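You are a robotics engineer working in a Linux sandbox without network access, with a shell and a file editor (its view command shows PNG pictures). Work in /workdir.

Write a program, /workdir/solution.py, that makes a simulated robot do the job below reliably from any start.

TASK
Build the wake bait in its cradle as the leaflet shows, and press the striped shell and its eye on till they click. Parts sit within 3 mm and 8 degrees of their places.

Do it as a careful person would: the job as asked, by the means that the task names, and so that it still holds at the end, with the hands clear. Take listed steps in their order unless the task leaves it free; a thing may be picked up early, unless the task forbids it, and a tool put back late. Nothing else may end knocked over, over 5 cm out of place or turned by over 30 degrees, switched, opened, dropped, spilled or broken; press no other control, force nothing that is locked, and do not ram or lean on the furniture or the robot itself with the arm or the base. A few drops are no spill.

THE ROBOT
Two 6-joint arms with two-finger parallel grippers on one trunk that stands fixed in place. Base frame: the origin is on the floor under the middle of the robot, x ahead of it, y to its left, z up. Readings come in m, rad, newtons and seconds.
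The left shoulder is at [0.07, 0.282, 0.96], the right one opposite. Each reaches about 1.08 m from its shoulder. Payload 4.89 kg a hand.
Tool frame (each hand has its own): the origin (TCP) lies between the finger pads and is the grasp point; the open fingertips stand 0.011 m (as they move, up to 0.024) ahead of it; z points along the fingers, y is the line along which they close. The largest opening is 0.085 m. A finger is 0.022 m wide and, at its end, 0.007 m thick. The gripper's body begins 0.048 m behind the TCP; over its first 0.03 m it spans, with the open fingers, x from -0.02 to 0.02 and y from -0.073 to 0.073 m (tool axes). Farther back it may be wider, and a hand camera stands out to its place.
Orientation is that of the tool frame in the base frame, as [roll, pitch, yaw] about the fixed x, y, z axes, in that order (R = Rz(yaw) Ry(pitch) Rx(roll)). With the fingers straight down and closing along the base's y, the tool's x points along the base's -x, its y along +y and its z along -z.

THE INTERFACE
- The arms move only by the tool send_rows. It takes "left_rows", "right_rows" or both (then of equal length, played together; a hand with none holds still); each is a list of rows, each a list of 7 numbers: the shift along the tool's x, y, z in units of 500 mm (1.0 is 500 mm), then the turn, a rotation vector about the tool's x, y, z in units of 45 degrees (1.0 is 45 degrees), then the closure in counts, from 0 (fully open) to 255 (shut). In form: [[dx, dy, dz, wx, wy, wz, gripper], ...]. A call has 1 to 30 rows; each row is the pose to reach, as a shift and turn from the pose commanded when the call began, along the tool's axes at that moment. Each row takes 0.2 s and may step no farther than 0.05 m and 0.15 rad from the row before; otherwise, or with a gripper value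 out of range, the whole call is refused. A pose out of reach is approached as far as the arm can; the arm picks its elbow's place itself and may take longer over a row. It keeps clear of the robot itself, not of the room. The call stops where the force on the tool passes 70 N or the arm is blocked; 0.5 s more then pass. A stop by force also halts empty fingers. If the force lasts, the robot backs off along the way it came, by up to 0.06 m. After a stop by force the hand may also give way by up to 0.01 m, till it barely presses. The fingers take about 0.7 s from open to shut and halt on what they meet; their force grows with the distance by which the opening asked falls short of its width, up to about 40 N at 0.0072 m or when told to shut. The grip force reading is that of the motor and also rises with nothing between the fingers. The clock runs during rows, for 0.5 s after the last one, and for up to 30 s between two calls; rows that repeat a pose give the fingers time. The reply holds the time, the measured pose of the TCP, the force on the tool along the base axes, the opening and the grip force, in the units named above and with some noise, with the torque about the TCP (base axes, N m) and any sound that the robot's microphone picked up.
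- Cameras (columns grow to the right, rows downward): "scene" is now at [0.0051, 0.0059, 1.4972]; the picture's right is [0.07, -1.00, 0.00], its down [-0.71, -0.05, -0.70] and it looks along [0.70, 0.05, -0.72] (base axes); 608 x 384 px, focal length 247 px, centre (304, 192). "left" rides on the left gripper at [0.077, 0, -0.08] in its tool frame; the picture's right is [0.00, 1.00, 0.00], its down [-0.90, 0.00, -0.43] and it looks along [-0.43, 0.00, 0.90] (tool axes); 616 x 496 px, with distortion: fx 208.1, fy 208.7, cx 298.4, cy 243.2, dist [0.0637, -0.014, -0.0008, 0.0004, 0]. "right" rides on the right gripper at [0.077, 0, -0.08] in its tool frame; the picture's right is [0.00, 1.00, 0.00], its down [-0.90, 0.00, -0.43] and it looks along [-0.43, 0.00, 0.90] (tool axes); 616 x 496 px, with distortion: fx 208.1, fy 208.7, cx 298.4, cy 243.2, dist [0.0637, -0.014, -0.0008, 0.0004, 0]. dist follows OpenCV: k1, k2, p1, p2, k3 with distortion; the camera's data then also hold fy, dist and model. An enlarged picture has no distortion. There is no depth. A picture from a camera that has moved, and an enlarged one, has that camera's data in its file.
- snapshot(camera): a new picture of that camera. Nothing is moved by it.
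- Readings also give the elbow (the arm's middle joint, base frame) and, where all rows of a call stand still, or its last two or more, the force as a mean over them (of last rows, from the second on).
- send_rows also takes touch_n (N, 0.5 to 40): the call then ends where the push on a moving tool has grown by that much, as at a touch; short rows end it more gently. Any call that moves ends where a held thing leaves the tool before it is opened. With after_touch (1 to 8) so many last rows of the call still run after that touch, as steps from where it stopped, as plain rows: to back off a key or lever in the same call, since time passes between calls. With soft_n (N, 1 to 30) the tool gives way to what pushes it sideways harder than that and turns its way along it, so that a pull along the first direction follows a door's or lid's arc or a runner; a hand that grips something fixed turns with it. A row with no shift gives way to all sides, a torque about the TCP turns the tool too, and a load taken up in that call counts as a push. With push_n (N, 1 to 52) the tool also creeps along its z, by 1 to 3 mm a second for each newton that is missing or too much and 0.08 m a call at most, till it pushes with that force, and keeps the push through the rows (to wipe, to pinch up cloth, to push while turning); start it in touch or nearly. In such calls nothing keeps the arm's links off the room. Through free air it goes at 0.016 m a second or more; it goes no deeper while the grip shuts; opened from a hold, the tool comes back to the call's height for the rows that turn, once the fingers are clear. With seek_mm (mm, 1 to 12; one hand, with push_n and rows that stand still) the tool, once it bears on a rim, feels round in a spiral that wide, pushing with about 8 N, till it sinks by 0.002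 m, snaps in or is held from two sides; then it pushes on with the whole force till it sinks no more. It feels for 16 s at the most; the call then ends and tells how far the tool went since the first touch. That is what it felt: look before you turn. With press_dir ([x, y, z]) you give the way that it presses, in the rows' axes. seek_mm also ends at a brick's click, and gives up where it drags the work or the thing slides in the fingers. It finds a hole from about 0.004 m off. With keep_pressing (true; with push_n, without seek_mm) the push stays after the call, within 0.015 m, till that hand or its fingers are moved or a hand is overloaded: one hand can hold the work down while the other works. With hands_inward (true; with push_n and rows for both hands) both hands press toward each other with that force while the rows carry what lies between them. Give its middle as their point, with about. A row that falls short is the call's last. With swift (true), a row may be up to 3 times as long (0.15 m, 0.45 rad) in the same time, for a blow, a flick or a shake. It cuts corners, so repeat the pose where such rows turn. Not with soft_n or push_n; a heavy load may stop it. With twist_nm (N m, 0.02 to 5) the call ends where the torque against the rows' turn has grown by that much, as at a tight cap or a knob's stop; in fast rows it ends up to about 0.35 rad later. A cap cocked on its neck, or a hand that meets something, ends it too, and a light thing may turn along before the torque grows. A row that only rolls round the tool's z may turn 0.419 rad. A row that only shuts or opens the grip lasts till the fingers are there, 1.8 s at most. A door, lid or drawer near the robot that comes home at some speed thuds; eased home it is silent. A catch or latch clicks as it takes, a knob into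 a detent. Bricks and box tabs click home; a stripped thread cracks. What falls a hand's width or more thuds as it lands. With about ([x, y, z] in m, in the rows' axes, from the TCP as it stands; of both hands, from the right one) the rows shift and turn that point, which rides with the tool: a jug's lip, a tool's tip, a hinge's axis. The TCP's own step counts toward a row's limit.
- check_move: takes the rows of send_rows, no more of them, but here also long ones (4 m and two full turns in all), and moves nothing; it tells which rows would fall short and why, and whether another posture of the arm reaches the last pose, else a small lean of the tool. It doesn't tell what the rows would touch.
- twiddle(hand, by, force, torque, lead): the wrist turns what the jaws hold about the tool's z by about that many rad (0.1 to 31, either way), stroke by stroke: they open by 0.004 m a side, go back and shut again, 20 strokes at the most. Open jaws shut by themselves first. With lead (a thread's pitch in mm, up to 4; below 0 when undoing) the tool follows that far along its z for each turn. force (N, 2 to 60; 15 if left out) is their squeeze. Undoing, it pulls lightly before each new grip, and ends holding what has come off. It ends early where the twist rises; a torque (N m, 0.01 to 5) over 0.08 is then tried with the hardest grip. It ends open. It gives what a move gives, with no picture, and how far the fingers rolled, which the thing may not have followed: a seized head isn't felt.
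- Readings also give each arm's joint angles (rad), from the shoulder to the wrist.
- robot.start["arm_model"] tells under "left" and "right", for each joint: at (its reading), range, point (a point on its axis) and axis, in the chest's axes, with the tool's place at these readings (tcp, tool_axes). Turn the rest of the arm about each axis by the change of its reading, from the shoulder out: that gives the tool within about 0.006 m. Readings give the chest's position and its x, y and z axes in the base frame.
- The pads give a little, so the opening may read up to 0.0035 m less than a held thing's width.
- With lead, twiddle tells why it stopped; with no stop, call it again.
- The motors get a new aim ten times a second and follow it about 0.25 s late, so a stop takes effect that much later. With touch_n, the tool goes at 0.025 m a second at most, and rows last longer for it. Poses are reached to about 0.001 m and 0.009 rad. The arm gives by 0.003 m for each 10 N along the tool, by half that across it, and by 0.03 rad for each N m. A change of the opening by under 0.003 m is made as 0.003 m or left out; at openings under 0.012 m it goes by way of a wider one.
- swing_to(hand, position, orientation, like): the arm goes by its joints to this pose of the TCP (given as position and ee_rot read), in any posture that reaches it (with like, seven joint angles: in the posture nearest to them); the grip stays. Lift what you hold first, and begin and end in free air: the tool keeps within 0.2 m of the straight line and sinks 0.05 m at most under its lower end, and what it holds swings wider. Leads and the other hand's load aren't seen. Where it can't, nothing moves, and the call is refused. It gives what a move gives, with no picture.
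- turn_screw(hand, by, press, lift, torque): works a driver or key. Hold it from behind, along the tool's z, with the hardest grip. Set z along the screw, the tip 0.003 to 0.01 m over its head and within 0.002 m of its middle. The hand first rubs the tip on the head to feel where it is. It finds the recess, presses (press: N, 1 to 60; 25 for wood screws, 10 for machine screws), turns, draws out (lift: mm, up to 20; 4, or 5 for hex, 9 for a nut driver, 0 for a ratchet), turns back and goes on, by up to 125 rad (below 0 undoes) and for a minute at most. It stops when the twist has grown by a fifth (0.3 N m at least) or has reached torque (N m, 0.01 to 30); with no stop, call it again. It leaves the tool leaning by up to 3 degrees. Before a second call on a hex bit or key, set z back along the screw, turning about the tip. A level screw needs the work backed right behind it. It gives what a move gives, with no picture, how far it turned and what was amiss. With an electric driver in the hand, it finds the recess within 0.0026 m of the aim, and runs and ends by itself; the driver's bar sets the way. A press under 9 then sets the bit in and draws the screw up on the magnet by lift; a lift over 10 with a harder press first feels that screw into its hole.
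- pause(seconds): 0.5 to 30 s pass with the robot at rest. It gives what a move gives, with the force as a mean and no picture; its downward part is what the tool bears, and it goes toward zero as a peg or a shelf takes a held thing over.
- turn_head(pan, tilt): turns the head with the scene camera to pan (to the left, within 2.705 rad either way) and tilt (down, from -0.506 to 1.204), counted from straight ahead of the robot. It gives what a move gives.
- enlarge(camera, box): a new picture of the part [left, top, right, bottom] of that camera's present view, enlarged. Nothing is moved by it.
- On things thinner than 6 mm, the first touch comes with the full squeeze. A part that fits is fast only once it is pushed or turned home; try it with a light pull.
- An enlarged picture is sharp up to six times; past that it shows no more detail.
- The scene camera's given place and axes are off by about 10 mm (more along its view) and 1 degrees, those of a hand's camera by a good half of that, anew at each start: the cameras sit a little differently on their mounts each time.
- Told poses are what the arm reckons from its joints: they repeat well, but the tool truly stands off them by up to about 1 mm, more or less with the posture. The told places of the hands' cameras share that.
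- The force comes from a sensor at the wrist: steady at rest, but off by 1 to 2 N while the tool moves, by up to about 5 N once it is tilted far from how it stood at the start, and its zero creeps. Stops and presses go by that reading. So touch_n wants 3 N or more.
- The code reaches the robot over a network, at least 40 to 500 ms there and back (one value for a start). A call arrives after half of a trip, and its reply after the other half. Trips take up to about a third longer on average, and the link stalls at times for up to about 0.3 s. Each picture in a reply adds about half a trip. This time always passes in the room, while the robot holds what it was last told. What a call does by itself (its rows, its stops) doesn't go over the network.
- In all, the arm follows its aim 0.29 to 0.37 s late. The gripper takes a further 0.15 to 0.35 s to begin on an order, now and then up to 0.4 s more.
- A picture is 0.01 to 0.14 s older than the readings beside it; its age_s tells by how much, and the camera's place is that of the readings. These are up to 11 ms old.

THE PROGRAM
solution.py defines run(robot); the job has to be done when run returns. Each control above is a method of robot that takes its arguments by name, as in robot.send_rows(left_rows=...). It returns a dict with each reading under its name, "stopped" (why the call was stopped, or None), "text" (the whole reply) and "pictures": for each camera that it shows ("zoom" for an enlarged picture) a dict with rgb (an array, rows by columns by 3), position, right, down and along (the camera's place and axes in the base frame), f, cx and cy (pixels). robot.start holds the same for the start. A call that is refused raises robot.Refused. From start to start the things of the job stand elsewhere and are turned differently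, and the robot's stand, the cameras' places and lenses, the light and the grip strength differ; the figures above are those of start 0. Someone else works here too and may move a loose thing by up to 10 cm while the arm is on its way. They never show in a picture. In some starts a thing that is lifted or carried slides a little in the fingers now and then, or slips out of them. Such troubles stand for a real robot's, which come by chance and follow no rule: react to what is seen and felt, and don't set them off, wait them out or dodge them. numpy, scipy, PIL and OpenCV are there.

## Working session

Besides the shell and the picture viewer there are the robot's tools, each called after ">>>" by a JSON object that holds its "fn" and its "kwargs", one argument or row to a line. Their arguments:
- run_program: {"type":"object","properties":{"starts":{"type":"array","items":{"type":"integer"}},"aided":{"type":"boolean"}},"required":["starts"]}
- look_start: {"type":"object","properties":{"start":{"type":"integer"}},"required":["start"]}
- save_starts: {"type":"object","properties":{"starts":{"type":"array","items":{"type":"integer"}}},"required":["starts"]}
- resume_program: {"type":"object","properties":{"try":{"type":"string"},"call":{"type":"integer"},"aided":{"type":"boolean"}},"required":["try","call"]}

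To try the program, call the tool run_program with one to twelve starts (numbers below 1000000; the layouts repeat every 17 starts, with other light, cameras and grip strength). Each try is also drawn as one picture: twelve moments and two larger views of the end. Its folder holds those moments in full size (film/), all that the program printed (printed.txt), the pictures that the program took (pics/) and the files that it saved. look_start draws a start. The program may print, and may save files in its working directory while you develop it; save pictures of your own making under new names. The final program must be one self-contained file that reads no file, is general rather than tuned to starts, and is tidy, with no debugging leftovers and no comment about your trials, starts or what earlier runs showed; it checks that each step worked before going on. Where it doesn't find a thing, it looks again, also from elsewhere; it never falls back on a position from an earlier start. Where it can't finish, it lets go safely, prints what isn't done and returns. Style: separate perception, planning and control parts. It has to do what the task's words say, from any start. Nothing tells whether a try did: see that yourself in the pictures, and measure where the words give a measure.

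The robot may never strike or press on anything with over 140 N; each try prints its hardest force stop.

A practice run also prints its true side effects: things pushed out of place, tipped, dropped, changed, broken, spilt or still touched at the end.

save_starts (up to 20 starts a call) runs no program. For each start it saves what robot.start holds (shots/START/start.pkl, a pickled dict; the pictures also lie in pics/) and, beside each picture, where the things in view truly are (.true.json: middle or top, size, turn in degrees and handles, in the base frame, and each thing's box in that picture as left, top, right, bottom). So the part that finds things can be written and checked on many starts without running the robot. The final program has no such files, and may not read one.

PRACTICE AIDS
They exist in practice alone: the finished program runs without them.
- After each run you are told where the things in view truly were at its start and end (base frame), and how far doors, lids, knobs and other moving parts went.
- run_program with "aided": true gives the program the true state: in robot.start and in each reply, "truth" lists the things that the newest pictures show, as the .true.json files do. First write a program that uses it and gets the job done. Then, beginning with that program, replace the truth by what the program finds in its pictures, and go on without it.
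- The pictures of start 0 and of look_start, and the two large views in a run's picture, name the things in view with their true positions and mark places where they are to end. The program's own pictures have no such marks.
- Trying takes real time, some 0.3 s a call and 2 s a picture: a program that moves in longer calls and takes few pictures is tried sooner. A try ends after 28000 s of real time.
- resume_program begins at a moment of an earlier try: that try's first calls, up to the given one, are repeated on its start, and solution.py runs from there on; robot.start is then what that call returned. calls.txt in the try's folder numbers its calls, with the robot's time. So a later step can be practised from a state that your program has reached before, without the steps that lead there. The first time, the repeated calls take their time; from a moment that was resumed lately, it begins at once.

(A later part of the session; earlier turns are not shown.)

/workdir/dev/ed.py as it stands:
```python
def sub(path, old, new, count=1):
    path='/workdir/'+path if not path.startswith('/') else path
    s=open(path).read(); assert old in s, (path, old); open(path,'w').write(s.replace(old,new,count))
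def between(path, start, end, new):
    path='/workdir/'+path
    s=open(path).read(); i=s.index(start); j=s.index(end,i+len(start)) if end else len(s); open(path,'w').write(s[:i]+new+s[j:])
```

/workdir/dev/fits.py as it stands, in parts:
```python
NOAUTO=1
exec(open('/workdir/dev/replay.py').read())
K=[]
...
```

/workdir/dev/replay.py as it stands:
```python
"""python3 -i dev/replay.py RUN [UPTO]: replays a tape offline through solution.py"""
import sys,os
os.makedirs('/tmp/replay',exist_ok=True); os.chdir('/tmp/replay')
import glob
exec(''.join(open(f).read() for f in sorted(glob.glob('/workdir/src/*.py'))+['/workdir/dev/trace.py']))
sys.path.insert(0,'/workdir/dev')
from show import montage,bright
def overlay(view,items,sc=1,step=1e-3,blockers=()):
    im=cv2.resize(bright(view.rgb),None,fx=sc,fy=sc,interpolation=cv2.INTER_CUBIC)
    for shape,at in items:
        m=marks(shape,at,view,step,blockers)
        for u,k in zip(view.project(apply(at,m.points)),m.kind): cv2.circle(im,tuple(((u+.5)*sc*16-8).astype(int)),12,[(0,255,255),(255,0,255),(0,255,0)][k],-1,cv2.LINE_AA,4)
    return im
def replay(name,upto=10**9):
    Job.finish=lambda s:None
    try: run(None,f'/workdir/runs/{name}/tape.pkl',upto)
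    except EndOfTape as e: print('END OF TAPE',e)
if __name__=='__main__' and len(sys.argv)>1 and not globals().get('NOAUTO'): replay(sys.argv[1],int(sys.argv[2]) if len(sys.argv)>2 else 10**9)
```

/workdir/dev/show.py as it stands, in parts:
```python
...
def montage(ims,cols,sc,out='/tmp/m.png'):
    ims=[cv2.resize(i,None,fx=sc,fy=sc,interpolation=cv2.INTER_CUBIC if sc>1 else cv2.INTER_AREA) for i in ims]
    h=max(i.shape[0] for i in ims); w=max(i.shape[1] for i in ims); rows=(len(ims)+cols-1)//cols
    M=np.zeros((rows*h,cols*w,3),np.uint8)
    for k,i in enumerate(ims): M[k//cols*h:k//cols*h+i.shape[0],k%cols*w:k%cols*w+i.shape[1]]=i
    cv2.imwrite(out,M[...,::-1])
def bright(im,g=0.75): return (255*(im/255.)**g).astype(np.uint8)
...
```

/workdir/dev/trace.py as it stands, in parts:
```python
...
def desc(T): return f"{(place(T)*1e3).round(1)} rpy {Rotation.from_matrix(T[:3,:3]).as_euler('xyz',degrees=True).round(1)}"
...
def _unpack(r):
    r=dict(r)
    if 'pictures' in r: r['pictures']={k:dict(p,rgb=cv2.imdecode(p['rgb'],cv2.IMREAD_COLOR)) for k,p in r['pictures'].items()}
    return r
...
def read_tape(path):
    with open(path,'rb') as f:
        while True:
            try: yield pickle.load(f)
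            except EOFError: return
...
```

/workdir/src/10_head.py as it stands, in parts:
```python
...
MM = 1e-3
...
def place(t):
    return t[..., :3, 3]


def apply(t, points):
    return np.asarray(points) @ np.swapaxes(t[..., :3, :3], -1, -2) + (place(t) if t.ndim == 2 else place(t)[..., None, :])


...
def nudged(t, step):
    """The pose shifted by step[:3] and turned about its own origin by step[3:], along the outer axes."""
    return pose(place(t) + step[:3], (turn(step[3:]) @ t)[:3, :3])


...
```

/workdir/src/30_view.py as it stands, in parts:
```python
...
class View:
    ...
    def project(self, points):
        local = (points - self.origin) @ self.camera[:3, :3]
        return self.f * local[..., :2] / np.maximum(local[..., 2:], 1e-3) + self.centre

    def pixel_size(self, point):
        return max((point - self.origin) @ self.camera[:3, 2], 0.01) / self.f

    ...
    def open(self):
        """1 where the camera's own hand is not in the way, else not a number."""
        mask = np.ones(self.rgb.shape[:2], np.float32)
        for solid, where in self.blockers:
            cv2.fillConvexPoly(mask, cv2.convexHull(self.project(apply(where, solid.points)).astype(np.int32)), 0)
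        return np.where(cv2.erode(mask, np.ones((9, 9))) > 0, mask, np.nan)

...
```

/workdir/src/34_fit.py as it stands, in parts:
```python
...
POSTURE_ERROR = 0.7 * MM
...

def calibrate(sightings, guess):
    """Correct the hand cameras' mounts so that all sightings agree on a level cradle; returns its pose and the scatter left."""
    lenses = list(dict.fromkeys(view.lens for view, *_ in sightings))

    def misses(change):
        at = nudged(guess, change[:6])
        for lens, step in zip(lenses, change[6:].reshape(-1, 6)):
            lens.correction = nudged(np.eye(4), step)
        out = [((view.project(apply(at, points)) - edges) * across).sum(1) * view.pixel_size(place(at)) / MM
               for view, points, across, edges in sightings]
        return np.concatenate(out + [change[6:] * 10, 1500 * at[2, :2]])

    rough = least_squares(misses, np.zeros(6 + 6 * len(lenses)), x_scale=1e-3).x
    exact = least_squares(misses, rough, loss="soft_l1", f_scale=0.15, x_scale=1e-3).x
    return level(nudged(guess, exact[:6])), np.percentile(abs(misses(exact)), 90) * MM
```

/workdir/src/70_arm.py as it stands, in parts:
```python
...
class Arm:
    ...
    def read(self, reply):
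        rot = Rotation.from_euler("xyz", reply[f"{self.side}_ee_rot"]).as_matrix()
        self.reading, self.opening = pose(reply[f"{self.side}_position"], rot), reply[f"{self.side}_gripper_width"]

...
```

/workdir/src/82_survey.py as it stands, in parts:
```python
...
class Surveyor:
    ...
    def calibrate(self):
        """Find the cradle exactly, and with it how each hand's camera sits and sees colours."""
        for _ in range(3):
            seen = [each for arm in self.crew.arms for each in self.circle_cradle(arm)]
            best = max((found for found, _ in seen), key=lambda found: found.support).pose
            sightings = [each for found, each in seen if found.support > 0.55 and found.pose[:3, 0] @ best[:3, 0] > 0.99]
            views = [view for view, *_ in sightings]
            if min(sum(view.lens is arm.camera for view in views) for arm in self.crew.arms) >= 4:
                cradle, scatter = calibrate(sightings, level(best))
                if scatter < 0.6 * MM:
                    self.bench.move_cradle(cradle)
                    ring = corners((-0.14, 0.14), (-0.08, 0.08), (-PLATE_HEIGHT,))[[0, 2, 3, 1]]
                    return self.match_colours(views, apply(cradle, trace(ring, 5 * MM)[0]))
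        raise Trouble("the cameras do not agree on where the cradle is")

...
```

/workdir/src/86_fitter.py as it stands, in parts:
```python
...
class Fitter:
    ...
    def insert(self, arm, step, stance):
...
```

```bash
cd /workdir; cat > /tmp/e.py <<'E'
import sys; sys.path.insert(0,'/workdir/dev')
from ed import *
between('src/34_fit.py','def calibrate(sightings, guess):',None,'''def calibrate(sightings, guess):
    """Correct the hand cameras' mounts so that all sightings agree on a level cradle.

    Each view may be a little off, as the arm is. Returns the cradle's pose and how far the worst view is off.
    """
    lenses = list(dict.fromkeys(view.lens for view, *_ in sightings))

    def split(change):
        steps, slips = np.split(change[4:], [6 * len(lenses)])
        return nudged(guess, np.r_[change[:3], 0, 0, change[3]]), steps.reshape(-1, 6), slips.reshape(-1, 3)

    def misses(change):
        at, steps, slips = split(change)
        for lens, step in zip(lenses, steps):
            lens.correction = nudged(np.eye(4), step)
        out = [((view.project(apply(at, points) + slip) - edges) * across).sum(1) * view.pixel_size(place(at)) / (0.3 * MM)
               for (view, points, across, edges), slip in zip(sightings, slips)]
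        return np.concatenate(out + [steps.ravel() / 0.015, slips.ravel() / POSTURE_ERROR])

    cradle, _, slips = split(least_squares(misses, np.zeros(4 + 6 * len(lenses) + 3 * len(sightings)), x_scale=MM).x)
    return cradle, np.linalg.norm(slips, axis=1).max()


''')
sub('src/82_survey.py','if scatter < 0.6 * MM:','if scatter < 3.5 * MM:')
E
python3 /tmp/e.py; cat > /tmp/cal6.py <<'E'
import sys,pickle
NOAUTO=1
exec(open('/workdir/dev/replay.py').read())
_c=calibrate
def calibrate(s,g):
    r=_c(s,g)
    print('   calib',[desc(l.correction) for l in dict.fromkeys(v.lens for v,*_ in s)]); return r
for run_,n in(('027_start0',36),('027_start3',36),('027_start5',36),('027_start2',36),('027_start10',37),('027_start4',37),('026_start1',37)):
    replay(run_,n)
E
python3 /tmp/cal6.py | grep "  calib"; grep -v "large\|jaws" runs/027_start4/trace.txt | sed -n 1,260p | cut -c1-200
```

```text
[  35     6]    calibrated 12 [709.6 -49.3 765.3] rpy [0.  0.  0.8] 0.92
   calib ['[4.6 1.2 9.8] rpy [ 0.6 -0.2  0.3]', '[ -2.7  -0.5 -11.7] rpy [-0.3 -0.   0.3]']
[  35    12]    calibrated 12 [716.4  51.5 764.7] rpy [ 0.   0.  90.7] 1.27
   calib ['[ 5.7  3.6 -0.5] rpy [-0.4 -0.3 -0. ]', '[ 5.6 -3.5  9.5] rpy [-0.1  0.1 -0.4]']
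[  35    17]    calibrated 12 [786.7  73.8 765.3] rpy [  0.    0.  -90.3] 1.02
   calib ['[2.  6.4 0.1] rpy [0.2 0.  0.3]', '[ 1.4  4.1 12.6] rpy [-0.1 -0.3  0.8]']
[  35    23]    calibrated 12 [785.5  24.4 765.5] rpy [  0.    0.  -90.1] 0.52
   calib ['[ 2.3 -0.3  1.5] rpy [ 0.1 -0.1  0.7]', '[-6.1 -1.9 11.3] rpy [-0.6 -0.2  0.1]']
[  36    28]    calibrated 12 [735.7  74.5 765. ] rpy [  0.    0.  -89.9] 0.49
   calib ['[ 2.5  1.3 -0.6] rpy [ 0.3 -0.4 -0.5]', '[-1.5 -1.3 -0.1] rpy [-0.5 -0.   0.2]']
[  36    34]    calibrated 11 [785.9  74.  764.2] rpy [  0.    0.  -90.2] 0.74
   calib ['[-2.6  1.3 -2.9] rpy [-0.2 -0.4 -0.3]', '[ 7.4  1.3 -8.7] rpy [0.4 0.9 0.1]']
[  35    39]    calibrated 12 [736.1  24.7 764.8] rpy [  0.    0.  -90.1] 0.69
   calib ['[1.3 1.3 1.4] rpy [-0.1  0.4  0.2]', '[ 3.1 -2.1  7.9] rpy [ 0.2 -0.2  0.4]']
[   4     1] calibrate
[  36     5]    calibrated 11 [785.8  74.1 764.3] rpy [  0.    0.  -89.7] 0.30
[  36     5] find_board
[  38     6] take_stock
[  71    33]    hints e0.55 h0.54 h0.54 b0.53 b0.52 h0.52 b0.47 h0.46 s0.40 s0.36 s0.35 b0.34 s0.32 b0.30 b0.29 s0.27 b0.25 b0.24 b0.21 b0.20 b0.20 s0.20 l0.19 b0.19 l0.18 s0.17 s0.17 s0.14 s0.13
[  78    34]    close [ 873. -140.  755.] eye 0.59/0.99=0.582 [ 872.9 -140.   755. ] rpy [-0.4 -0.4 -8.4] TRUE e1.4 t0
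[  84    35]    close [ 714. -129.  757.] hanger 0.56/0.94=0.523 [ 714.  -130.2  757.7] rpy [-0.1 -0.   2.6] TRUE e0.7 t0
[  91    37]    close [877.  55. 757.] hanger 0.55/0.91=0.501 [876.7  55.2 757.3] rpy [ -0.1   0.1 103.6] TRUE e1.4 t0
[  97    37]    close [771. 254. 768.] ball 0.56/0.83=0.460 [770.8 254.1 765.8] rpy [-0.2  1.5  1.1] TRUE e1.5 t0
[ 104    38]    close [821. 254. 768.] ball 0.58/0.68=0.391 [820.5 254.2 767. ] rpy [-0.7 -5.8 -0.7] TRUE e0.9 t0
[ 110    39]    close [ 724. -178.  758.] hanger 0.51/0.92=0.474 [ 723.4 -178.1  758.6] rpy [ -0.2 -10.3 137.7] TRUE e0.4 t10
[ 116    40]    close [720. 254. 768.] ball 0.56/0.89=0.497 [720.4 254.5 766.6] rpy [ 0.7  2.9 -2.4] TRUE e0.9 t0
[ 122    41]    close [822. -70. 759.] hanger 0.45/0.85=0.386 [822.  -70.1 758.7] rpy [  0.9 -13.6 -49.3] TRUE e0.6 t15
[ 128    42]    close [754. 346. 758.] slug 0.50/0.83=0.414 [754.7 346.3 758.1] rpy [-0.  -0.2 -1.6] TRUE e0.8 t0
[ 134    43]    close [691. 294. 758.] slug 0.46/0.81=0.377 [691.8 294.5 758.2] rpy [-0.3 -0.1  3.3] TRUE e0.6 t0
[ 140    44]    close [809.   6. 769.] slug 0.35/0.44=0.156 [808.5   6.7 770.1] rpy [0.7 1.7 2.7] false
[ 146    45]    close [ 740. -128.  756.] slug 0.24/0.28=0.069 [ 739.8 -128.3  762.1] rpy [-1.5 -2.3 -0.5] false
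[ 152    46]    close [689.  72. 754.] slug 0.24/0.45=0.110 [686.9  72.3 754.4] rpy [89.2 -8.9  0.2] false
[ 158    46]    close [691. 118. 755.] slug 0.16/0.41=0.064 [687.2 113.7 753.4] rpy [85.7  0.2 -1.6] false
[ 164    47]    close [701.  97. 755.] slug 0.30/0.76=0.225 [691.3  94.6 758.2] rpy [-0.2  1.5 -2.4] TRUE e0.9 t0
[ 170    49]    close [ 783. -167.  767.] lip 0.43/0.59=0.253 [ 779.6 -170.7  768.9] rpy [ -0.1  -1.2 -89.5] TRUE e1.2 t0
[ 170    49]    missing [] rss 380
[ 170    50]    plan from_bench pocketed shell@[941. 205. 767.] (0.13 route[L pick(lean 0/0 yaw 92 w53 o64) put(lean 0/0 yaw 90 w53 o57)])
[ 170    50] pick left pocketed shell@[941. 205. 767.] (lean 0/0 yaw 92 w53 o64)
[ 173    50]    fit approach pocketed shell 0.98 moved [-0.23 -0.08 -0.37] 
[ 178    50]    in hand pocketed shell 0.98 [ 8.1  0.2 12.1] rpy [-180.    -0.1   -0.2] change [-0.13  0.21  0.2 ] [ 0.  -0.1 -0.2] TRUE e8.5 t1
[ 178    50]    plan from_hand 0 route[L put(lean 0/0 yaw 90 w53 o57)]
[ 178    50] insert left <pocketed shell> (lean 0/0 yaw 90 w53 o57)
[ 180    51]    in hand pocketed shell 0.98 [ 8.1  0.2 12.2] rpy [179.9  -0.1  -0.2] change [-0.04 -0.02  0.08] [-0.2  0.   0. ] TRUE e9.0 t0
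[ 181    51]    fit refit_base cradle 1.00 moved [ 1.1  0.2 -0.1] rpy [-0.  -0.1 -0. ] 
[ 184    51]    lower touch True F [0.2, -0.3, 0.6] part-seat [-0.06 -0.18  0.42]
[ 187    51]    fit sits pocketed shell 0.99 moved [ 0.  -0.5  0.9] rpy [ 1.3 -0.2  0.1] 
[ 187    51] BUILT pocketed shell
[ 187    52]    plan from_bench hanger@[ 714. -130.  758.] (0.85 route[L pick(lean 0/0 yaw -87 w10 o21) put(lean -1/0 yaw 0 w10 o14)])
[ 187    52] pick left hanger@[ 714. -130.  758.] (lean 0/0 yaw -87 w10 o21)
[ 191    52]    fit approach hanger 0.93 moved [0.   1.01 0.08] TRUE e0.3 t0
[ 196    52]    in hand hanger 0.95 [-6.2  0.3 25.5] rpy [179.7   0.6  90. ] change [-0.09  0.29 -0.08] [-0.6 -0.3  0. ] TRUE e0.5 t0
[ 196    52]    plan from_hand 0 route[L put(lean 0/0 yaw 0 w10 o14)]
[ 196    52] insert left <nose hanger> (lean 0/0 yaw 0 w10 o14)
[ 198    52]    in hand hanger 0.94 [-6.2  0.3 25.5] rpy [179.5   0.6  89.9] change [ 0.01  0.01 -0.04] [-0.1 -0.2 -0.1] TRUE e0.7 t1
[ 199    52]    fit refit_base pocketed shell 0.97 moved [-0.7  0.8  0.7] rpy [2.  0.  0.2] 
[ 203    52]    lower touch False F [0.1, -0.3, 0.3] part-seat [0.   0.01 0.34]
[ 206    52]    fit sits hanger 0.91 moved [-0.3 -0.  -0.2] rpy [ 0.1  0.5 -0. ] TRUE e0.9 t2
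[ 206    52] BUILT nose hanger
[ 206    53]    plan from_bench hanger@[877.  55. 757.] (0.26 route[L pick(lean 0/0 yaw -76 w10 o21) put(lean -1/0 yaw 0 w10 o14)])
[ 206    53] pick left hanger@[877.  55. 757.] (lean 0/0 yaw -76 w10 o21)
[ 209    53]    fit approach hanger 0.88 moved [ 0.53  0.27 -0.27] TRUE e1.3 t0
[ 214    53]    in hand hanger 0.88 [-0.   0.1 26.9] rpy [-179.    -0.4   -1.3] change [0.03 0.09 0.03] [ 1.  -0.4 -1.3] TRUE e1.3 t1
[ 214    53]    plan from_hand 0 route[L put(lean -1/1 yaw 0 w10 o14)]
[ 214    53] insert left <front belly hanger> (lean -1/1 yaw 0 w10 o14)
[ 216    53]    in hand hanger 0.94 [-0.   0.1 26.8] rpy [-179.    -0.4   -0.7] change [-0.01  0.06 -0.02] [-0.  -0.   0.6] TRUE e1.4 t2
[ 217    53]    fit refit_base pocketed shell 0.97 moved [-0.1 -0.1  0.4] rpy [ 1.9 -0.2 -0.1] 
[ 220    53]    lower touch False F [0.0, 0.0, 0.0] part-seat [-0.52  0.09 -0.41]
[ 223    54]    fit sits hanger 0.78 moved [-0.1 -0.  -0.7] rpy [ 0.2 -0.3 -0.2] TRUE e1.3 t2
[ 223    54] BUILT front belly hanger
[ 223    54]    plan from_bench hanger@[ 723. -178.  759.] (0.99 route[R pick(lean 9/-4 yaw -72 w10 o21) put(lean -1/0 yaw -29 w10 o14)])
[ 223    54] pick right hanger@[ 723. -178.  759.] (lean 9/-4 yaw -72 w10 o21)
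[ 227    54]    fit approach hanger 0.89 moved [ 0.36 -0.42  0.08] TRUE e0.7 t10
[ 232    54]    in hand hanger 0.87 [ 5.8 -0.3 26.4] rpy [-176.3   -0.3  -29.5] change [ 0.14 -0.31  0.13] [ 3.1 -2.1  0.5] TRUE e0.8 t11
[ 232    54]    plan from_hand 1 route[R put(lean 0/3 yaw -29 w10 o14)]
[ 232    54] insert right <rear belly hanger> (lean 0/3 yaw -29 w10 o14)
[ 234    55]    in hand hanger 0.90 [ 5.8 -0.4 26.4] rpy [-175.6    0.   -29.1] change [-0.01 -0.14  0.01] [ 0.8 -0.1  0.4] TRUE e1.3 t2
[ 235    55]    fit refit_base pocketed shell 0.96 moved [ 0.9 -0.   0.4] rpy [ 1.9 -0.1  0.3] 
[ 239    55]    lower touch False F [0.4, -0.3, -0.1] part-seat [0.06 0.3  0.04]
[ 242    55]    fit sits hanger 0.74 moved [-0.9 -0.3 -0.2] rpy [ 0.1 -0.1  1.7] TRUE e0.8 t2
[ 242    55] BUILT rear belly hanger
[ 242    55]    plan from_bench hanger@[822. -70. 759.] (2.55 route[R pick(lean 18/7 yaw -75 w10 o21) put(lean 30/1 yaw -118 w10 o14)])
[ 242    55] pick right hanger@[822. -70. 759.] (lean 18/7 yaw -75 w10 o21)
[ 245    55]    fit approach hanger 0.99 moved [ 0.71 -0.7   0.12] TRUE e0.7 t15
[ 250    55]    in hand hanger 0.92 [-10.1   0.1  25.6] rpy [162.3  27.  145.7] change [-0.02  0.08 -0.  ] [ 0.4 -1.9  0.1] TRUE e1.2 t15
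[ 250    55]    plan from_hand 1 route[R put(lean 32/2 yaw -118 w10 o14)]
[ 250    55] insert right <tail hanger> (lean 32/2 yaw -118 w10 o14)
[ 252    56]    in hand hanger 0.88 [-10.1   0.4  25.6] rpy [163.6  27.9 145.3] change [-0.02  0.28 -0.  ] [-1.5 -0.1 -1. ] TRUE e2.1 t2
[ 253    56]    fit refit_base pocketed shell 0.99 moved [0.3 0.4 0.1] rpy [ 0.1 -0.   0.2] 
[ 257    56]    lower touch True F [0.7, -0.5, -0.4] part-seat [ 0.21 -0.2   4.88]
[ 260    56]    fit sits hanger 0.71 moved [-0.6 -0.2  0.5] rpy [ 0.3 -0.5  0.2] TRUE e1.3 t2
[ 260    56] BUILT tail hanger
[ 260    56]    plan from_bench slug@[755. 346. 758.] (0.16 route[L pick(lean 0/0 yaw 88 w11 o22) put(lean 0/0 yaw -104 w11 o15)])
[ 260    56] pick left slug@[755. 346. 758.] (lean 0/0 yaw 88 w11 o22)
[ 264    57]    fit approach slug 0.87 moved [-0.59 -0.29 -0.12] TRUE e1.4 t0
[ 269    57]    in hand slug 0.94 [-0.6  0.2 26.5] rpy [-179.6    0.3  -90. ] change [-0.21  0.19 -0.12] [ 0.3 -0.4  0. ] TRUE e1.1 t0
[ 269    57]    plan from_hand 0 route[L put(lean 0/0 yaw 75 w11 o15)]
[ 269    57] insert left <front slug> (lean 0/0 yaw 75 w11 o15)
[ 270    57]    STOPPED stopped in row 7 (left hand): the held thing left the tool; the commanded pose is now the measured one
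[ 270    57] !! insert Slip a part slipped out of the left hand
[ 270    57] write_off left
[ 270    57] find_again slug@[768. 205. 757.]
[ 277    58]    fit confirm slug 0.14 moved [ 0.2 -1.3  0.5] rpy [-1.9  0.1 -0. ] false
[ 277    58]    close [768. 205. 757.] slug 0.02/0.20=0.004 [766.  200.7 765.3] rpy [92.  75.  84.3] false
[ 277    58] take_stock
[ 309    83]    hints e0.55 b0.53 b0.49 l0.44 b0.43 s0.36 s0.32 s0.32 s0.30 b0.30 b0.21 b0.20 s0.18 b0.18 b0.15 l0.14 b0.14 b0.12 l0.12 b0.12 b0.10
[ 315    84]    close [688.  76. 757.] slug 0.36/0.47=0.172 [686.9  71.7 754.1] rpy [89.3  6.4  0. ] false
[ 321    85]    close [689. 116. 753.] slug 0.32/0.53=0.172 [687.1 112.5 753.1] rpy [87.2  5.8 -1. ] false
[ 321    85]    missing [] rss 477
[ 321    86]    plan from_bench slug@[692. 295. 758.] (0.17 route[L pick(lean 0/0 yaw 33 w11 o22) put(lean 0/0 yaw -104 w11 o15)])
[ 321    86] pick left slug@[692. 295. 758.] (lean 0/0 yaw 33 w11 o22)
[ 325    86]    fit approach slug 0.79 moved [-0.67  0.36 -0.14] TRUE e0.9 t0
[ 330    86]    in hand slug 0.93 [ 0.1  0.3 26.4] rpy [-179.6    0.  -150. ] change [0.25 0.28 0.13] [-0.4 -0.2 -0. ] TRUE e0.8 t1
[ 330    86]    plan from_hand 0 route[L put(lean 0/0 yaw -89 w11 o15)]
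[ 330    86] insert left <front slug> (lean 0/0 yaw -89 w11 o15)
[ 332    86]    in hand slug 0.92 [ 0.1  0.3 26.4] rpy [-179.4    0.2 -150. ] change [-0.01 -0.02  0.03] [-0.  -0.2 -0. ] TRUE e0.5 t1
[ 333    86]    fit refit_base pocketed shell 0.99 moved [-0.3  0.4  0.7] rpy [ 1.6  0.1 -0.2] 
[ 337    86]    lower touch False F [-0.1, -0.1, 1.9] part-seat [ 0.01 -0.2  -0.32]
[ 340    86]    fit sits slug 0.89 moved [ 0.2  0.1 -0.2] rpy [-0.1  0.3  0.1] TRUE e0.7 t2
[ 340    86] BUILT front slug
[ 340    89]    plan from_bench slug@[687.  72. 754.] (4.41 route[L pick(lean 0/6 yaw 90 w11 o22) HANDOVER])
[ 340    91]    plan from_bench slug@[687. 113. 753.] (4.55 route[L pick(lean 2/5 yaw 89 w11 o22) HANDOVER])
[ 340    91] pick left slug@[687.  72. 754.] (lean 0/6 yaw 90 w11 o22)
[ 344    91]    fit approach slug 0.43 moved [-0.46  0.54  0.02] false
[ 349    91]    in hand slug 0.14 [-11.9   0.   23.6] rpy [-89.7  -0.  -90. ] change [0.07 0.02 0.06] [-0.  -0.3  0. ] false
[ 349    91] !! pick Surprise the slug is not to be seen in the left hand
[ 349    91] set_down left
[ 352    92]    lower touch False F [-0.7, 0.1, 2.7] part-seat [-17.73 116.28 -35.47]
[ 354    92] take_stock
[ 387   119]    hints e0.55 b0.49 b0.46 b0.42 l0.42 s0.37 s0.33 s0.29 s0.28 b0.28 b0.28 s0.24 s0.23 b0.18 l0.16 b0.16 s0.15 b0.11 s0.11 l0.10
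[ 393   120]    close [710. 125. 757.] slug 0.45/0.68=0.307 [709.6 124.9 757.5] rpy [-0.5 -0.2 -0.3] TRUE e1.2 t0
[ 399   121]    close [689.  72. 754.] slug 0.35/0.48=0.165 [687.2  72.  753.8] rpy [ 90.1 -17.3   0.3] false
[ 399   121]    missing [] rss 511
[ 399   121]    plan from_bench slug@[710. 125. 757.] (0.43 route[L pick(lean 0/0 yaw 0 w11 o22) put(lean 0/-1 yaw 120 w11 o15)])
[ 399   121] pick left slug@[710. 125. 757.] (lean 0/0 yaw 0 w11 o22)
[ 403   122]    fit approach slug 0.91 moved [-0.11  0.73  0.4 ] TRUE e0.6 t0
[ 408   122]    in hand slug 0.94 [-3.2  0.2 26.2] rpy [180.   1. 180.] change [-0.13  0.21 -0.13] [ 0. -1. -0.] TRUE e0.6 t0
[ 408   122]    plan from_hand 0 route[L put(lean 0/-1 yaw 60 w11 o15)]
[ 408   122] insert left <middle slug> (lean 0/-1 yaw 60 w11 o15)
[ 410   122]    in hand slug 0.87 [-3.2  0.2 26.2] rpy [179.9   1.1 180. ] change [-0.01  0.01  0.01] [ 0.  -0.2  0. ] TRUE e1.4 t2
[ 411   122]    fit refit_base pocketed shell 0.94 moved [-1.1 -0.8  0.3] rpy [ 2.1 -0.3  0. ] 
[ 415   122]    lower touch False F [-0.1, -0.3, 0.3] part-seat [-0.31  0.51  0.02]
[ 418   122]    fit sits slug 0.75 moved [0.1 0.  0.1] rpy [ 0.1  0.4 -0.1] TRUE e1.3 t2
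[ 418   122] BUILT middle slug
[ 418   125]    plan from_bench slug@[687.  72. 754.] (3.97 route[L pick(lean 0/2 yaw -89 w11 o22) HANDOVER])
[ 418   125] pick left slug@[687.  72. 754.] (lean 0/2 yaw -89 w11 o22)
[ 422   125]    fit approach slug 0.44 moved [-0.86 -0.64  0.07] false
[ 427   126]    in hand slug 0.71 [-12.7   0.   21.6] rpy [-87.7  15.   90.6] change [-0.66  0.   -0.56] [-0.   2.2  0. ] false
[ 427   127]    plan from_hand 0 route[L HANDOVER]
[ 427   127] hand_over left route[L HANDOVER]
[ 429   128]    in hand slug 0.86 [-13.2   0.   20.9] rpy [-68.6  14.   95.4] change [-0.47  0.05 -0.7 ] [ 0.  18.6  0. ] false
[ 429   129]    plan from_hand 0 route[L HANDOVER]
[ 429   129] hand_over left route[L HANDOVER]
[ 431   129]    in hand slug 0.36 [-13.6   0.   20.6] rpy [-70.2  14.1  95. ] change [-0.38 -0.04 -0.33] [ 0.  -1.6 -0. ] false
[ 435   129]    fit hand_over slug 0.20 moved [-0.4  0.  -0.2] rpy [-0. -0.  0.] false
[ 442   129]    in hand slug 0.60 [-5.8 -0.  22.3] rpy [-179.8    0.2 -135. ] change [-5.81 -0.   -3.95] [-0.  -0.3 -0. ] false
[ 442   130]    plan from_hand 1 route[R]
[ 442   130] set_down right
[ 446   131]    lower touch False F [0.1, 0.1, 0.6] part-seat [122.41 101.85 -35.33]
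[ 448   131] find_again slug@[881. -72. 751.]
[ 456   131]    fit confirm slug 0.00 moved [-0.   0.1  0. ] rpy [ 0. -0.  0.] false
[ 456   132]    close [881. -72. 751.] slug 0.00/0.00=0.000 [888.4 -60.7 767.7] rpy [92.8 75.  77.8] false
[ 456   132] take_stock
[ 489   156]    hints e0.55 b0.50 b0.49 b0.47 b0.43 l0.35 s0.33 s0.32 s0.28 b0.26 s0.25 b0.23 b0.21 b0.15 b0.15 b0.13 l0.11
[ 496   158]    close [ 781. -169.  764.] lip 0.43/0.70=0.304 [ 780.2 -170.8  767.5] rpy [ -0.3  -0.2 -89.6] TRUE e1.0 t0
[ 502   159]    close [783.  84. 802.] ball 0.56/0.49=0.274 [777.7  73.2 784.7] rpy [-4.4 -3.8  2.9] TRUE e2.8 t2
[ 508   160]    close [690.  77. 756.] slug 0.25/0.51=0.130 [687.1  71.2 754.5] rpy [90.4  1.8  0.3] false
[ 514   161]    close [690. 116. 753.] slug 0.22/0.46=0.102 [687.1 114.6 754. ] rpy [89.5  6.1  0.1] false
[ 520   162]    close [777.  48. 789.] slug 0.28/0.40=0.112 [778.   48.9 788.5] rpy [-0.6  4.7  1. ] false
[ 526   163]    close [688.  60. 753.] slug 0.15/0.45=0.069 [686.9  71.4 753.7] rpy [ 89.1 -17.8   0.4] false
[ 532   164]    close [779.  70. 791.] ball 0.56/0.55=0.304 [777.8  73.2 784.5] rpy [-6.5 -5.1  2.6] TRUE e2.6 t2
[ 538   165]    close [690.  40. 754.] ball 0.12/0.32=0.037 [686.2  34.3 754.2] rpy [ 1.1 -2.6 -1.6] false
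[ 544   166]    close [800.  95. 800.] ball 0.47/0.26=0.122 [796.3  85.7 786.7] rpy [-0.7 -0.2 -1.8] false
[ 550   166]    close [800.  73. 800.] ball 0.45/0.38=0.170 [789.3  73.1 802.5] rpy [-0.6 -0.1 -0.3] false
[ 556   167]    close [797.  80. 789.] ball 0.47/0.36=0.166 [788.8  74.1 801.5] rpy [-2.9  1.1 -0.2] false
[ 562   168]    fit confirm slug 0.26 moved [ 1.3  0.4 -0.9] rpy [0.8 0.3 0. ] false
[ 620   196]    hints e0.57 b0.54 b0.54 b0.48 l0.42 b0.36 s0.35 b0.31 l0.29 s0.26 b0.23 b0.20 b0.18 l0.17 b0.16 s0.14 s0.11
[ 626   197]    close [780.  85. 804.] ball 0.52/0.45=0.234 [776.1  96.7 785.9] rpy [3.7 3.6 0. ] TRUE e4.2 t2
[ 632   198]    close [792. -25. 782.] slug 0.38/0.61=0.234 [786.  -26.4 773.5] rpy [ 0.4  2.7 -6.1] false
[ 632   198]    missing [] rss 532
[ 632   205]    plan from_bench slug@[786. -26. 774.] (inf None)
[ 632   206]    plan rake slug@[786. -26. 774.] (inf None)
[ 632   206] take_stock
[ 664   236]    hints e0.55 b0.50 b0.48 b0.47 l0.45 b0.41 s0.34 s0.32 s0.29 b0.23 b0.18 b0.16 s0.16 b0.15 b0.13 l0.13
[ 670   237]    close [783.  84. 802.] ball 0.54/0.51=0.272 [777.5  73.1 784.8] rpy [ 3.3 -3.   0.5] TRUE e3.0 t2
[ 676   238]    close [689.  71. 753.] slug 0.34/0.49=0.168 [687.   71.6 754. ] rpy [ 89.9 -17.5   0.3] false
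[ 676   238]    missing [] rss 532
[ 676   242]    plan from_bench slug@[687.  72. 754.] (3.97 route[L pick(lean 0/2 yaw -89 w11 o22) HANDOVER])
[ 676   242] pick left slug@[687.  72. 754.] (lean 0/2 yaw -89 w11 o22)
[ 680   242]    fit approach slug 0.46 moved [-0.64  0.02  0.01] false
[ 685   242]    in hand slug 0.51 [11.8 -0.1 20.2] rpy [-90.2  15.   90. ] change [-0.59 -0.08 -0.36] [-0.  -0.2  0. ] false
[ 685   245]    plan from_hand 0 route[L HANDOVER]
[ 685   245] hand_over left route[L HANDOVER]
[ 688   245]    in hand slug 0.20 [12.8 -0.3 20.6] rpy [-90.3  15.   89.9] change [ 0.99 -0.2   0.41] [ 0.  -0.1 -0. ] false
[ 688   245] !! hand_over Surprise the slug is not to be seen in the left hand
[ 688   245] set_down left
[ 690   246]    lower touch True F [-0.1, -0.7, 0.1] part-seat [-45.31 114.76 -17.08]
[ 692   246] take_stock
[ 724   280]    hints e0.55 l0.45 b0.43 b0.41 b0.40 s0.34 s0.34 s0.28 b0.24 b0.23 b0.22 b0.22 b0.21 l0.17 b0.15 b0.12 b0.11
[ 731   283]    close [ 779. -170.  770.] lip 0.44/0.71=0.312 [ 780.2 -171.   766.9] rpy [ -0.   -0.4 -89.7] TRUE e1.5 t0
[ 737   284]    close [688.  77. 757.] slug 0.16/0.49=0.078 [687.5  70.8 753.4] rpy [ 90.6 -16.9   0.2] false
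[ 743   285]    close [784.  85. 802.] ball 0.54/0.40=0.214 [777.8  73.5 785.7] rpy [ 0.4 -0.5  2.9] TRUE e3.7 t2
[ 749   286]    close [690. 116. 752.] slug 0.09/0.54=0.050 [687.  110.7 754.4] rpy [ 92.3 -16.4   0. ] false
[ 755   287]    close [690.  40. 754.] slug 0.09/0.29=0.025 [686.2  36.1 753.5] rpy [-90.1  13.8 -13.2] false
[ 761   288]    close [777.  47. 789.] slug 0.28/0.41=0.116 [778.   48.8 788.7] rpy [ 0.8  4.3 -4.9] false
[ 767   290]    close [788.  63. 803.] ball 0.57/0.48=0.272 [777.   72.9 785.4] rpy [ 1.9  1.9 -7.9] TRUE e3.7 t2
[ 773   291]    close [800.  95. 802.] ball 0.47/0.36=0.169 [795.9  85.6 784.4] rpy [ 0.2  0.1 -0.6] false
[ 779   292]    close [689.  64. 756.] slug 0.30/0.45=0.135 [687.1  70.9 753.6] rpy [91.4  5.4  0.8] false
[ 785   293]    close [797.  81. 791.] ball 0.45/0.37=0.166 [789.1  74.4 801.7] rpy [-1.8  0.4 -1.2] false
[ 791   294]    close [799.  74. 799.] ball 0.44/0.24=0.108 [796.4  84.4 786.9] rpy [ 2.7 -0.   2.2] false
[ 797   296]    close [688.  88. 755.] slug 0.31/0.52=0.163 [686.7  87.5 755. ] rpy [89.4 14.1  0.1] false
[ 797   296]    missing [] rss 532
[ 797   300]    plan from_bench slug@[687.  88. 755.] (3.87 route[L pick(lean 0/0 yaw 90 w11 o22) HANDOVER])
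[ 797   300] pick left slug@[687.  88. 755.] (lean 0/0 yaw 90 w11 o22)
[ 801   300]    fit approach slug 0.40 moved [-0.65  0.66  0.04] false
[ 806   300]    in hand slug 0.52 [14.6 -0.7 22.6] rpy [-109.4  -14.2  -85.2] change [ 3.07 -0.69  1.92] [-0.  18.8 -0.2] false
[ 806   303]    plan from_hand 0 route[L HANDOVER]
[ 806   303] hand_over left route[L HANDOVER]
[ 808   303]    in hand slug 0.30 [ 8.  -0.7 18.7] rpy [-109.   -14.3  -85.4] change [-6.61 -0.04 -3.88] [-0.  -0.4 -0.1] false
[ 808   303] !! hand_over Surprise the slug is not to be seen in the left hand
[ 808   303] set_down left
[ 811   304]    lower touch True F [0.4, -0.3, 1.8] part-seat [-42.39 113.82 -17.63]
[ 813   304] take_stock
[ 846   337]    hints e0.56 b0.49 s0.43 b0.43 l0.42 b0.36 s0.31 b0.30 s0.29 s0.28 b0.27 s0.27 s0.26 s0.25 s0.25 s0.19 b0.17 s0.14 l0.12
[ 852   338]    close [769. 255. 770.] ball 0.56/0.80=0.448 [770.8 254.2 766. ] rpy [ 0.5  2.  -0.4] TRUE e1.3 t0
[ 859   339]    close [820. 255. 759.] ball 0.54/0.77=0.412 [820.6 254.3 766.4] rpy [-0.9  1.3 -3.1] TRUE e1.0 t0
[ 865   340]    close [689. 116. 752.] slug 0.17/0.40=0.070 [687.6 115.  753.7] rpy [ 91.7 -16.9   0.3] false
[ 871   342]    close [689.  84. 753.] slug 0.17/0.45=0.079 [687.1  73.1 754.5] rpy [88.6  6.7 -0.3] false
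[ 877   343]    close [688.  60. 754.] slug 0.16/0.52=0.085 [687.1  69.3 753.7] rpy [90.3  7.2  0.3] false
[ 883   344]    close [800.  73. 801.] ball 0.41/0.33=0.134 [795.9  62.5 786.4] rpy [ 0.8 -1.8  0.3] false
[ 889   345]    close [784.  63. 806.] ball 0.57/0.46=0.262 [777.7  73.2 785.8] rpy [-4.2 -1.5 -0.7] TRUE e3.9 t2
[ 895   346]    close [785.  84. 805.] ball 0.56/0.41=0.229 [777.6  74.3 787.5] rpy [-1.4  0.6 -0.3] TRUE e5.6 t2
[ 901   348]    close [689.  36. 755.] ball 0.08/0.40=0.032 [686.1  33.4 754.8] rpy [ 1.4 -2.1 -3.1] false
[ 907   349]    close [689.  70. 754.] slug 0.22/0.32=0.071 [687.4  71.8 753.9] rpy [103.6  19.4  14.1] false
[ 913   350]    close [776.  80. 789.] ball 0.55/0.49=0.270 [777.6  73.2 785.8] rpy [-3.2 10.5 -1.4] TRUE e3.9 t2
[ 919   352]    close [800.  96. 800.] ball 0.44/0.28=0.124 [796.1  85.7 786.9] rpy [ 0.   1.1 -1.6] false
[ 925   353]    close [786.  52. 804.] ball 0.50/0.31=0.154 [795.7  61.  786. ] rpy [-1.2 -0.6 -2.9] false
[ 931   354]    fit confirm slug 0.27 moved [ 0.5  0.1 -0.7] rpy [-0.4 -0.5 -0.9] false
[ 988   396]    hints e0.57 b0.55 b0.51 b0.48 b0.41 b0.34 l0.28 s0.28 b0.26 b0.22 l0.18 s0.18 s0.17 s0.16 l0.16 b0.13 s0.12 s0.12 l0.11 s0.11 b0.10
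[ 994   398]    close [781.  84. 803.] ball 0.55/0.35=0.193 [776.9  74.1 786.6] rpy [-0.8  1.   1.4] TRUE e4.8 t2
[1001   400]    close [ 784. -169.  764.] lip 0.44/0.76=0.331 [ 779.8 -171.1  767.4] rpy [ -0.2  -0.9 -89.6] TRUE e1.3 t0
[1007   401]    close [689.  71. 753.] slug 0.18/0.45=0.083 [687.3  71.4 753.9] rpy [ 89.3 -16.    0.3] false
[1013   403]    close [776.  70. 790.] ball 0.56/0.53=0.299 [777.6  73.4 784.8] rpy [2.3 0.7 4.7] TRUE e2.9 t2
[1019   404]    close [691. 120. 755.] slug 0.13/0.48=0.063 [687.2 114.9 753.6] rpy [ 89.6 -15.5   0.3] false
[1025   405]    close [784.  52. 801.] ball 0.38/0.51=0.194 [795.7  61.2 783.2] rpy [-1.2 -1.   2.3] false
[1031   406]    close [689.  35. 753.] ball 0.09/0.32=0.027 [686.   32.9 754. ] rpy [-3.7  2.2 -1.7] false
[1037   407]    close [772.  45. 786.] slug 0.28/0.40=0.115 [777.9  48.8 788.8] rpy [1.3 3.8 0.2] false
[1043   409]    close [796.  75. 803.] ball 0.47/0.22=0.105 [796.   84.4 787.2] rpy [-0.3  2.1  0.9] false
[1049   410]    close [689.  87. 759.] slug 0.31/0.51=0.158 [686.8  88.5 754.7] rpy [ 89.9 -12.7   0.3] false
[1055   411]    close [ 865. -137.  772.] slug 0.19/0.31=0.059 [ 874.8 -137.8  755.7] rpy [-85.   30.3 -27.7] false
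[1061   413]    close [ 864. -172.  755.] slug 0.13/0.37=0.049 [ 861.5 -170.9  762.7] rpy [-5.8 84.3 -7.3] false
[1068   414]    close [804.  76. 800.] ball 0.44/0.46=0.200 [796.   85.7 784.2] rpy [-1.   1.2 -3.7] false
[1074   415]    fit confirm slug 0.28 moved [ 0.5  0.9 -1. ] rpy [0.2 0.4 0. ] false
[1074   415]    missing [('slug', 1)] rss 532
[1074   415] take_stock
[1107   451]    hints e0.55 b0.51 b0.49 b0.48 b0.32 s0.31 b0.30 b0.26 s0.23 l0.23 l0.22 s0.19 b0.13 b0.13 b0.13 b0.12 l0.12
[1113   452]    close [784.  83. 803.] ball 0.56/0.37=0.207 [778.   73.6 786. ] rpy [-1.  -0.8 -3.6] TRUE e4.0 t2
[1119   454]    close [688.  77. 757.] slug 0.35/0.49=0.173 [687.1  71.2 754.1] rpy [ 90.6 -17.3   0.2] false
[1125   456]    close [929. -68. 766.] lip 0.17/0.30=0.050 [926.4 -68.1 765.5] rpy [-0.2  2.2 19. ] false
[1125   456]    missing [] rss 532
[1125   460]    plan from_bench slug@[687.  71. 754.] (3.96 route[L pick(lean 0/2 yaw -89 w11 o22) HANDOVER])
[1125   460] pick left slug@[687.  71. 754.] (lean 0/2 yaw -89 w11 o22)
[1129   461]    fit approach slug 0.43 moved [-0.91  0.24  0.04] false
[1134   461]    in hand slug 0.69 [-12.5   0.   20.9] rpy [-87.7  15.   90.6] change [-0.27  0.01 -0.24] [-0.   2.2  0. ] false
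[1134   464]    plan from_hand 0 route[L HANDOVER]
[1134   464] hand_over left route[L HANDOVER]
[1136   464]    in hand slug 0.86 [-8.1  0.  24.8] rpy [-68.8  14.   95.4] change [ 4.36 -0.01  3.91] [ 0.  18.4 -0. ] false
[1136   465]    plan from_hand 0 route[L]
[1136   465] set_down left
[1138   466]    lower touch True F [-0.5, -0.5, 0.7] part-seat [-44.92 117.2  -22.45]
[1140   466] find_again slug@[895.  97. 762.]
[1147   467]    fit confirm slug 0.01 moved [ 0.3 -0.1 -0.1] rpy [-0.2 -0.1 -0. ] false
[1147   467]    close [895.  97. 762.] slug 0.02/0.01=0.000 [896.  103.5 753.4] rpy [-86.1  75.  -71. ] false
[1147   467] take_stock
[1179   504]    hints e0.55 b0.51 b0.45 l0.43 s0.42 b0.41 b0.32 s0.30 s0.27 s0.27 s0.26 s0.25 s0.24 s0.20 b0.20 b0.19 b0.18 l0.13 l0.11
```

```bash
cd /workdir; grep -A1 -h "jaws" runs/027_start4/trace.txt | grep -v "^--" | grep -B1 "in hand" | grep -v "^--" | cut -c1-60 | paste - - | head -50; ls runs/027_start4 runs/027_start4/film; ls runs/027_start4/pics | head
```

```text
[ 176    50]    jaws 45.2 -> 52.4	[ 178    50]    in hand pocketed shell 0.98 [ 8.1  0.2 12.1]
[ 194    52]    jaws 4.5 -> 9.9	[ 196    52]    in hand hanger 0.95 [-6.2  0.3 25.5] rpy [17
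[ 212    53]    jaws 4.5 -> 9.9	[ 214    53]    in hand hanger 0.88 [-0.   0.1 26.9] rpy [-1
[ 230    54]    jaws 4.5 -> 9.9	[ 232    54]    in hand hanger 0.87 [ 5.8 -0.3 26.4] rpy [-1
[ 248    55]    jaws 4.5 -> 9.9	[ 250    55]    in hand hanger 0.92 [-10.1   0.1  25.6] rpy 
[ 267    57]    jaws 5.4 -> 10.8	[ 269    57]    in hand slug 0.94 [-0.6  0.2 26.5] rpy [-179
[ 328    86]    jaws 5.4 -> 10.8	[ 330    86]    in hand slug 0.93 [ 0.1  0.3 26.4] rpy [-179
[ 347    91]    jaws 5.4 -> 5.3	[ 349    91]    in hand slug 0.14 [-11.9   0.   23.6] rpy [-
[ 406   122]    jaws 5.4 -> 10.8	[ 408   122]    in hand slug 0.94 [-3.2  0.2 26.2] rpy [180.
[ 425   125]    jaws 5.4 -> 5.3	[ 427   126]    in hand slug 0.71 [-12.7   0.   21.6] rpy [-
[ 440   129]    jaws 21.0 -> 21.2	[ 442   129]    in hand slug 0.60 [-5.8 -0.  22.3] rpy [-179
[ 683   242]    jaws 5.4 -> 5.3	[ 685   242]    in hand slug 0.51 [11.8 -0.1 20.2] rpy [-90.
[ 804   300]    jaws 5.4 -> 6.4	[ 806   300]    in hand slug 0.52 [14.6 -0.7 22.6] rpy [-109
[1132   461]    jaws 5.4 -> 6.0	[1134   461]    in hand slug 0.69 [-12.5   0.   20.9] rpy [-
[1353   578]    jaws 5.4 -> 4.8	[1355   578]    in hand slug 0.55 [11.8 -0.5 20.5] rpy [-91.
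[1444   632]    jaws 5.4 -> 4.8	[1446   632]    in hand slug 0.90 [-18.  -0.  17.] rpy [-90.
[1462   643]    jaws 21.0 -> 20.7	[1464   643]    in hand slug 0.12 [-0.4 -0.1 26. ] rpy [-179
[1666   739]    jaws 5.4 -> 6.0	[1668   739]    in hand slug 0.61 [-9.6 -0.1 24.6] rpy [-72.
[1768   786]    jaws 5.4 -> 5.5	[1770   786]    in hand slug 0.57 [18.2  0.  25.3] rpy [-107
runs/027_start4:
calls.txt
film
film.png
pics
printed.txt
solution.py
tape.pkl
trace.txt

runs/027_start4/film:
00_0s.png
01_81s.png
02_206s.png
03_330s.png
04_629s.png
05_983s.png
06_1352s.png
07_1866s.png
08_2546s.png
09_3015s.png
10_3551s.png
11_4110s.png
000_left.json
000_left.png
000_right.json
000_right.png
000_scene.json
000_scene.png
005_zoom.json
005_zoom.png
008_zoom.json
008_zoom.png
```

View /workdir/runs/027_start4/film.png

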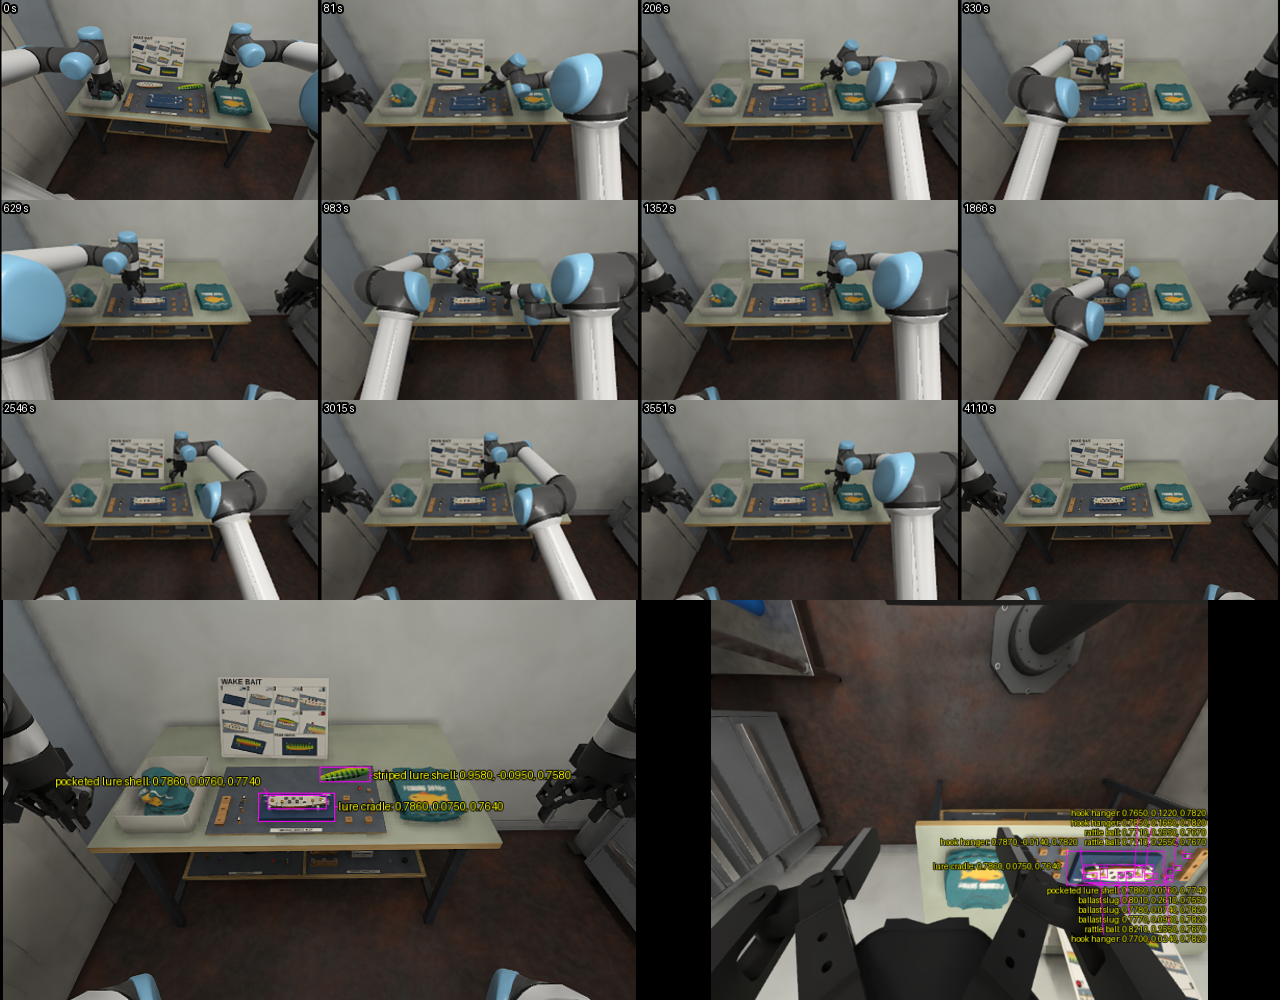

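```bash
cd /workdir; cat dev/show.py; cat > /tmp/v.py <<'E'
import sys
NOAUTO=1
exec(open('/workdir/dev/replay.py').read())
want=[int(x) for x in sys.argv[2:]]
ims=[]
for i,e in enumerate(read_tape(f'/workdir/runs/{sys.argv[1]}/tape.pkl')):
    if i in want and e[0]=='enlarge': ims.append(bright(_unpack(e[2])['pictures']['zoom']['rgb']))
    if i>max(want): break
print(len(ims)); montage(ims)
E
python3 /tmp/v.py 027_start4 848 850 852 855 857 859 311 313 315
```

```text
import pickle,sys,cv2,numpy as np
def montage(ims,cols,sc,out='/tmp/m.png'):
    ims=[cv2.resize(i,None,fx=sc,fy=sc,interpolation=cv2.INTER_CUBIC if sc>1 else cv2.INTER_AREA) for i in ims]
    h=max(i.shape[0] for i in ims); w=max(i.shape[1] for i in ims); rows=(len(ims)+cols-1)//cols
    M=np.zeros((rows*h,cols*w,3),np.uint8)
    for k,i in enumerate(ims): M[k//cols*h:k//cols*h+i.shape[0],k%cols*w:k%cols*w+i.shape[1]]=i
    cv2.imwrite(out,M[...,::-1])
def bright(im,g=0.75): return (255*(im/255.)**g).astype(np.uint8)
if __name__=='__main__':
    L=pickle.load(open(sys.argv[1],'rb')); tags=sys.argv[4:]; ims=[]
    for i,l in enumerate(L):
        if l['tag'] in tags or str(i) in tags:
            im=bright(l['rgb']).copy(); cv2.putText(im,str(i),(5,25),0,0.8,(255,255,0),2); ims.append(im)
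    montage(ims,int(sys.argv[2]),float(sys.argv[3]))
9Traceback (most recent call last):
  File "/tmp/v.py", line 9, in <module>
    print(len(ims)); montage(ims)
                     ~~~~~~~^^^^^
TypeError: montage() missing 2 required positional arguments: 'cols' and 'sc'
```

```bash
cd /workdir; sed -i 's/montage(ims)/montage(ims,3,0.8)/' /tmp/v.py; cp /tmp/v.py dev/v.py; python3 /tmp/v.py 027_start4 848 850 852 855 857 859 311 313 315
```

```text
9
```

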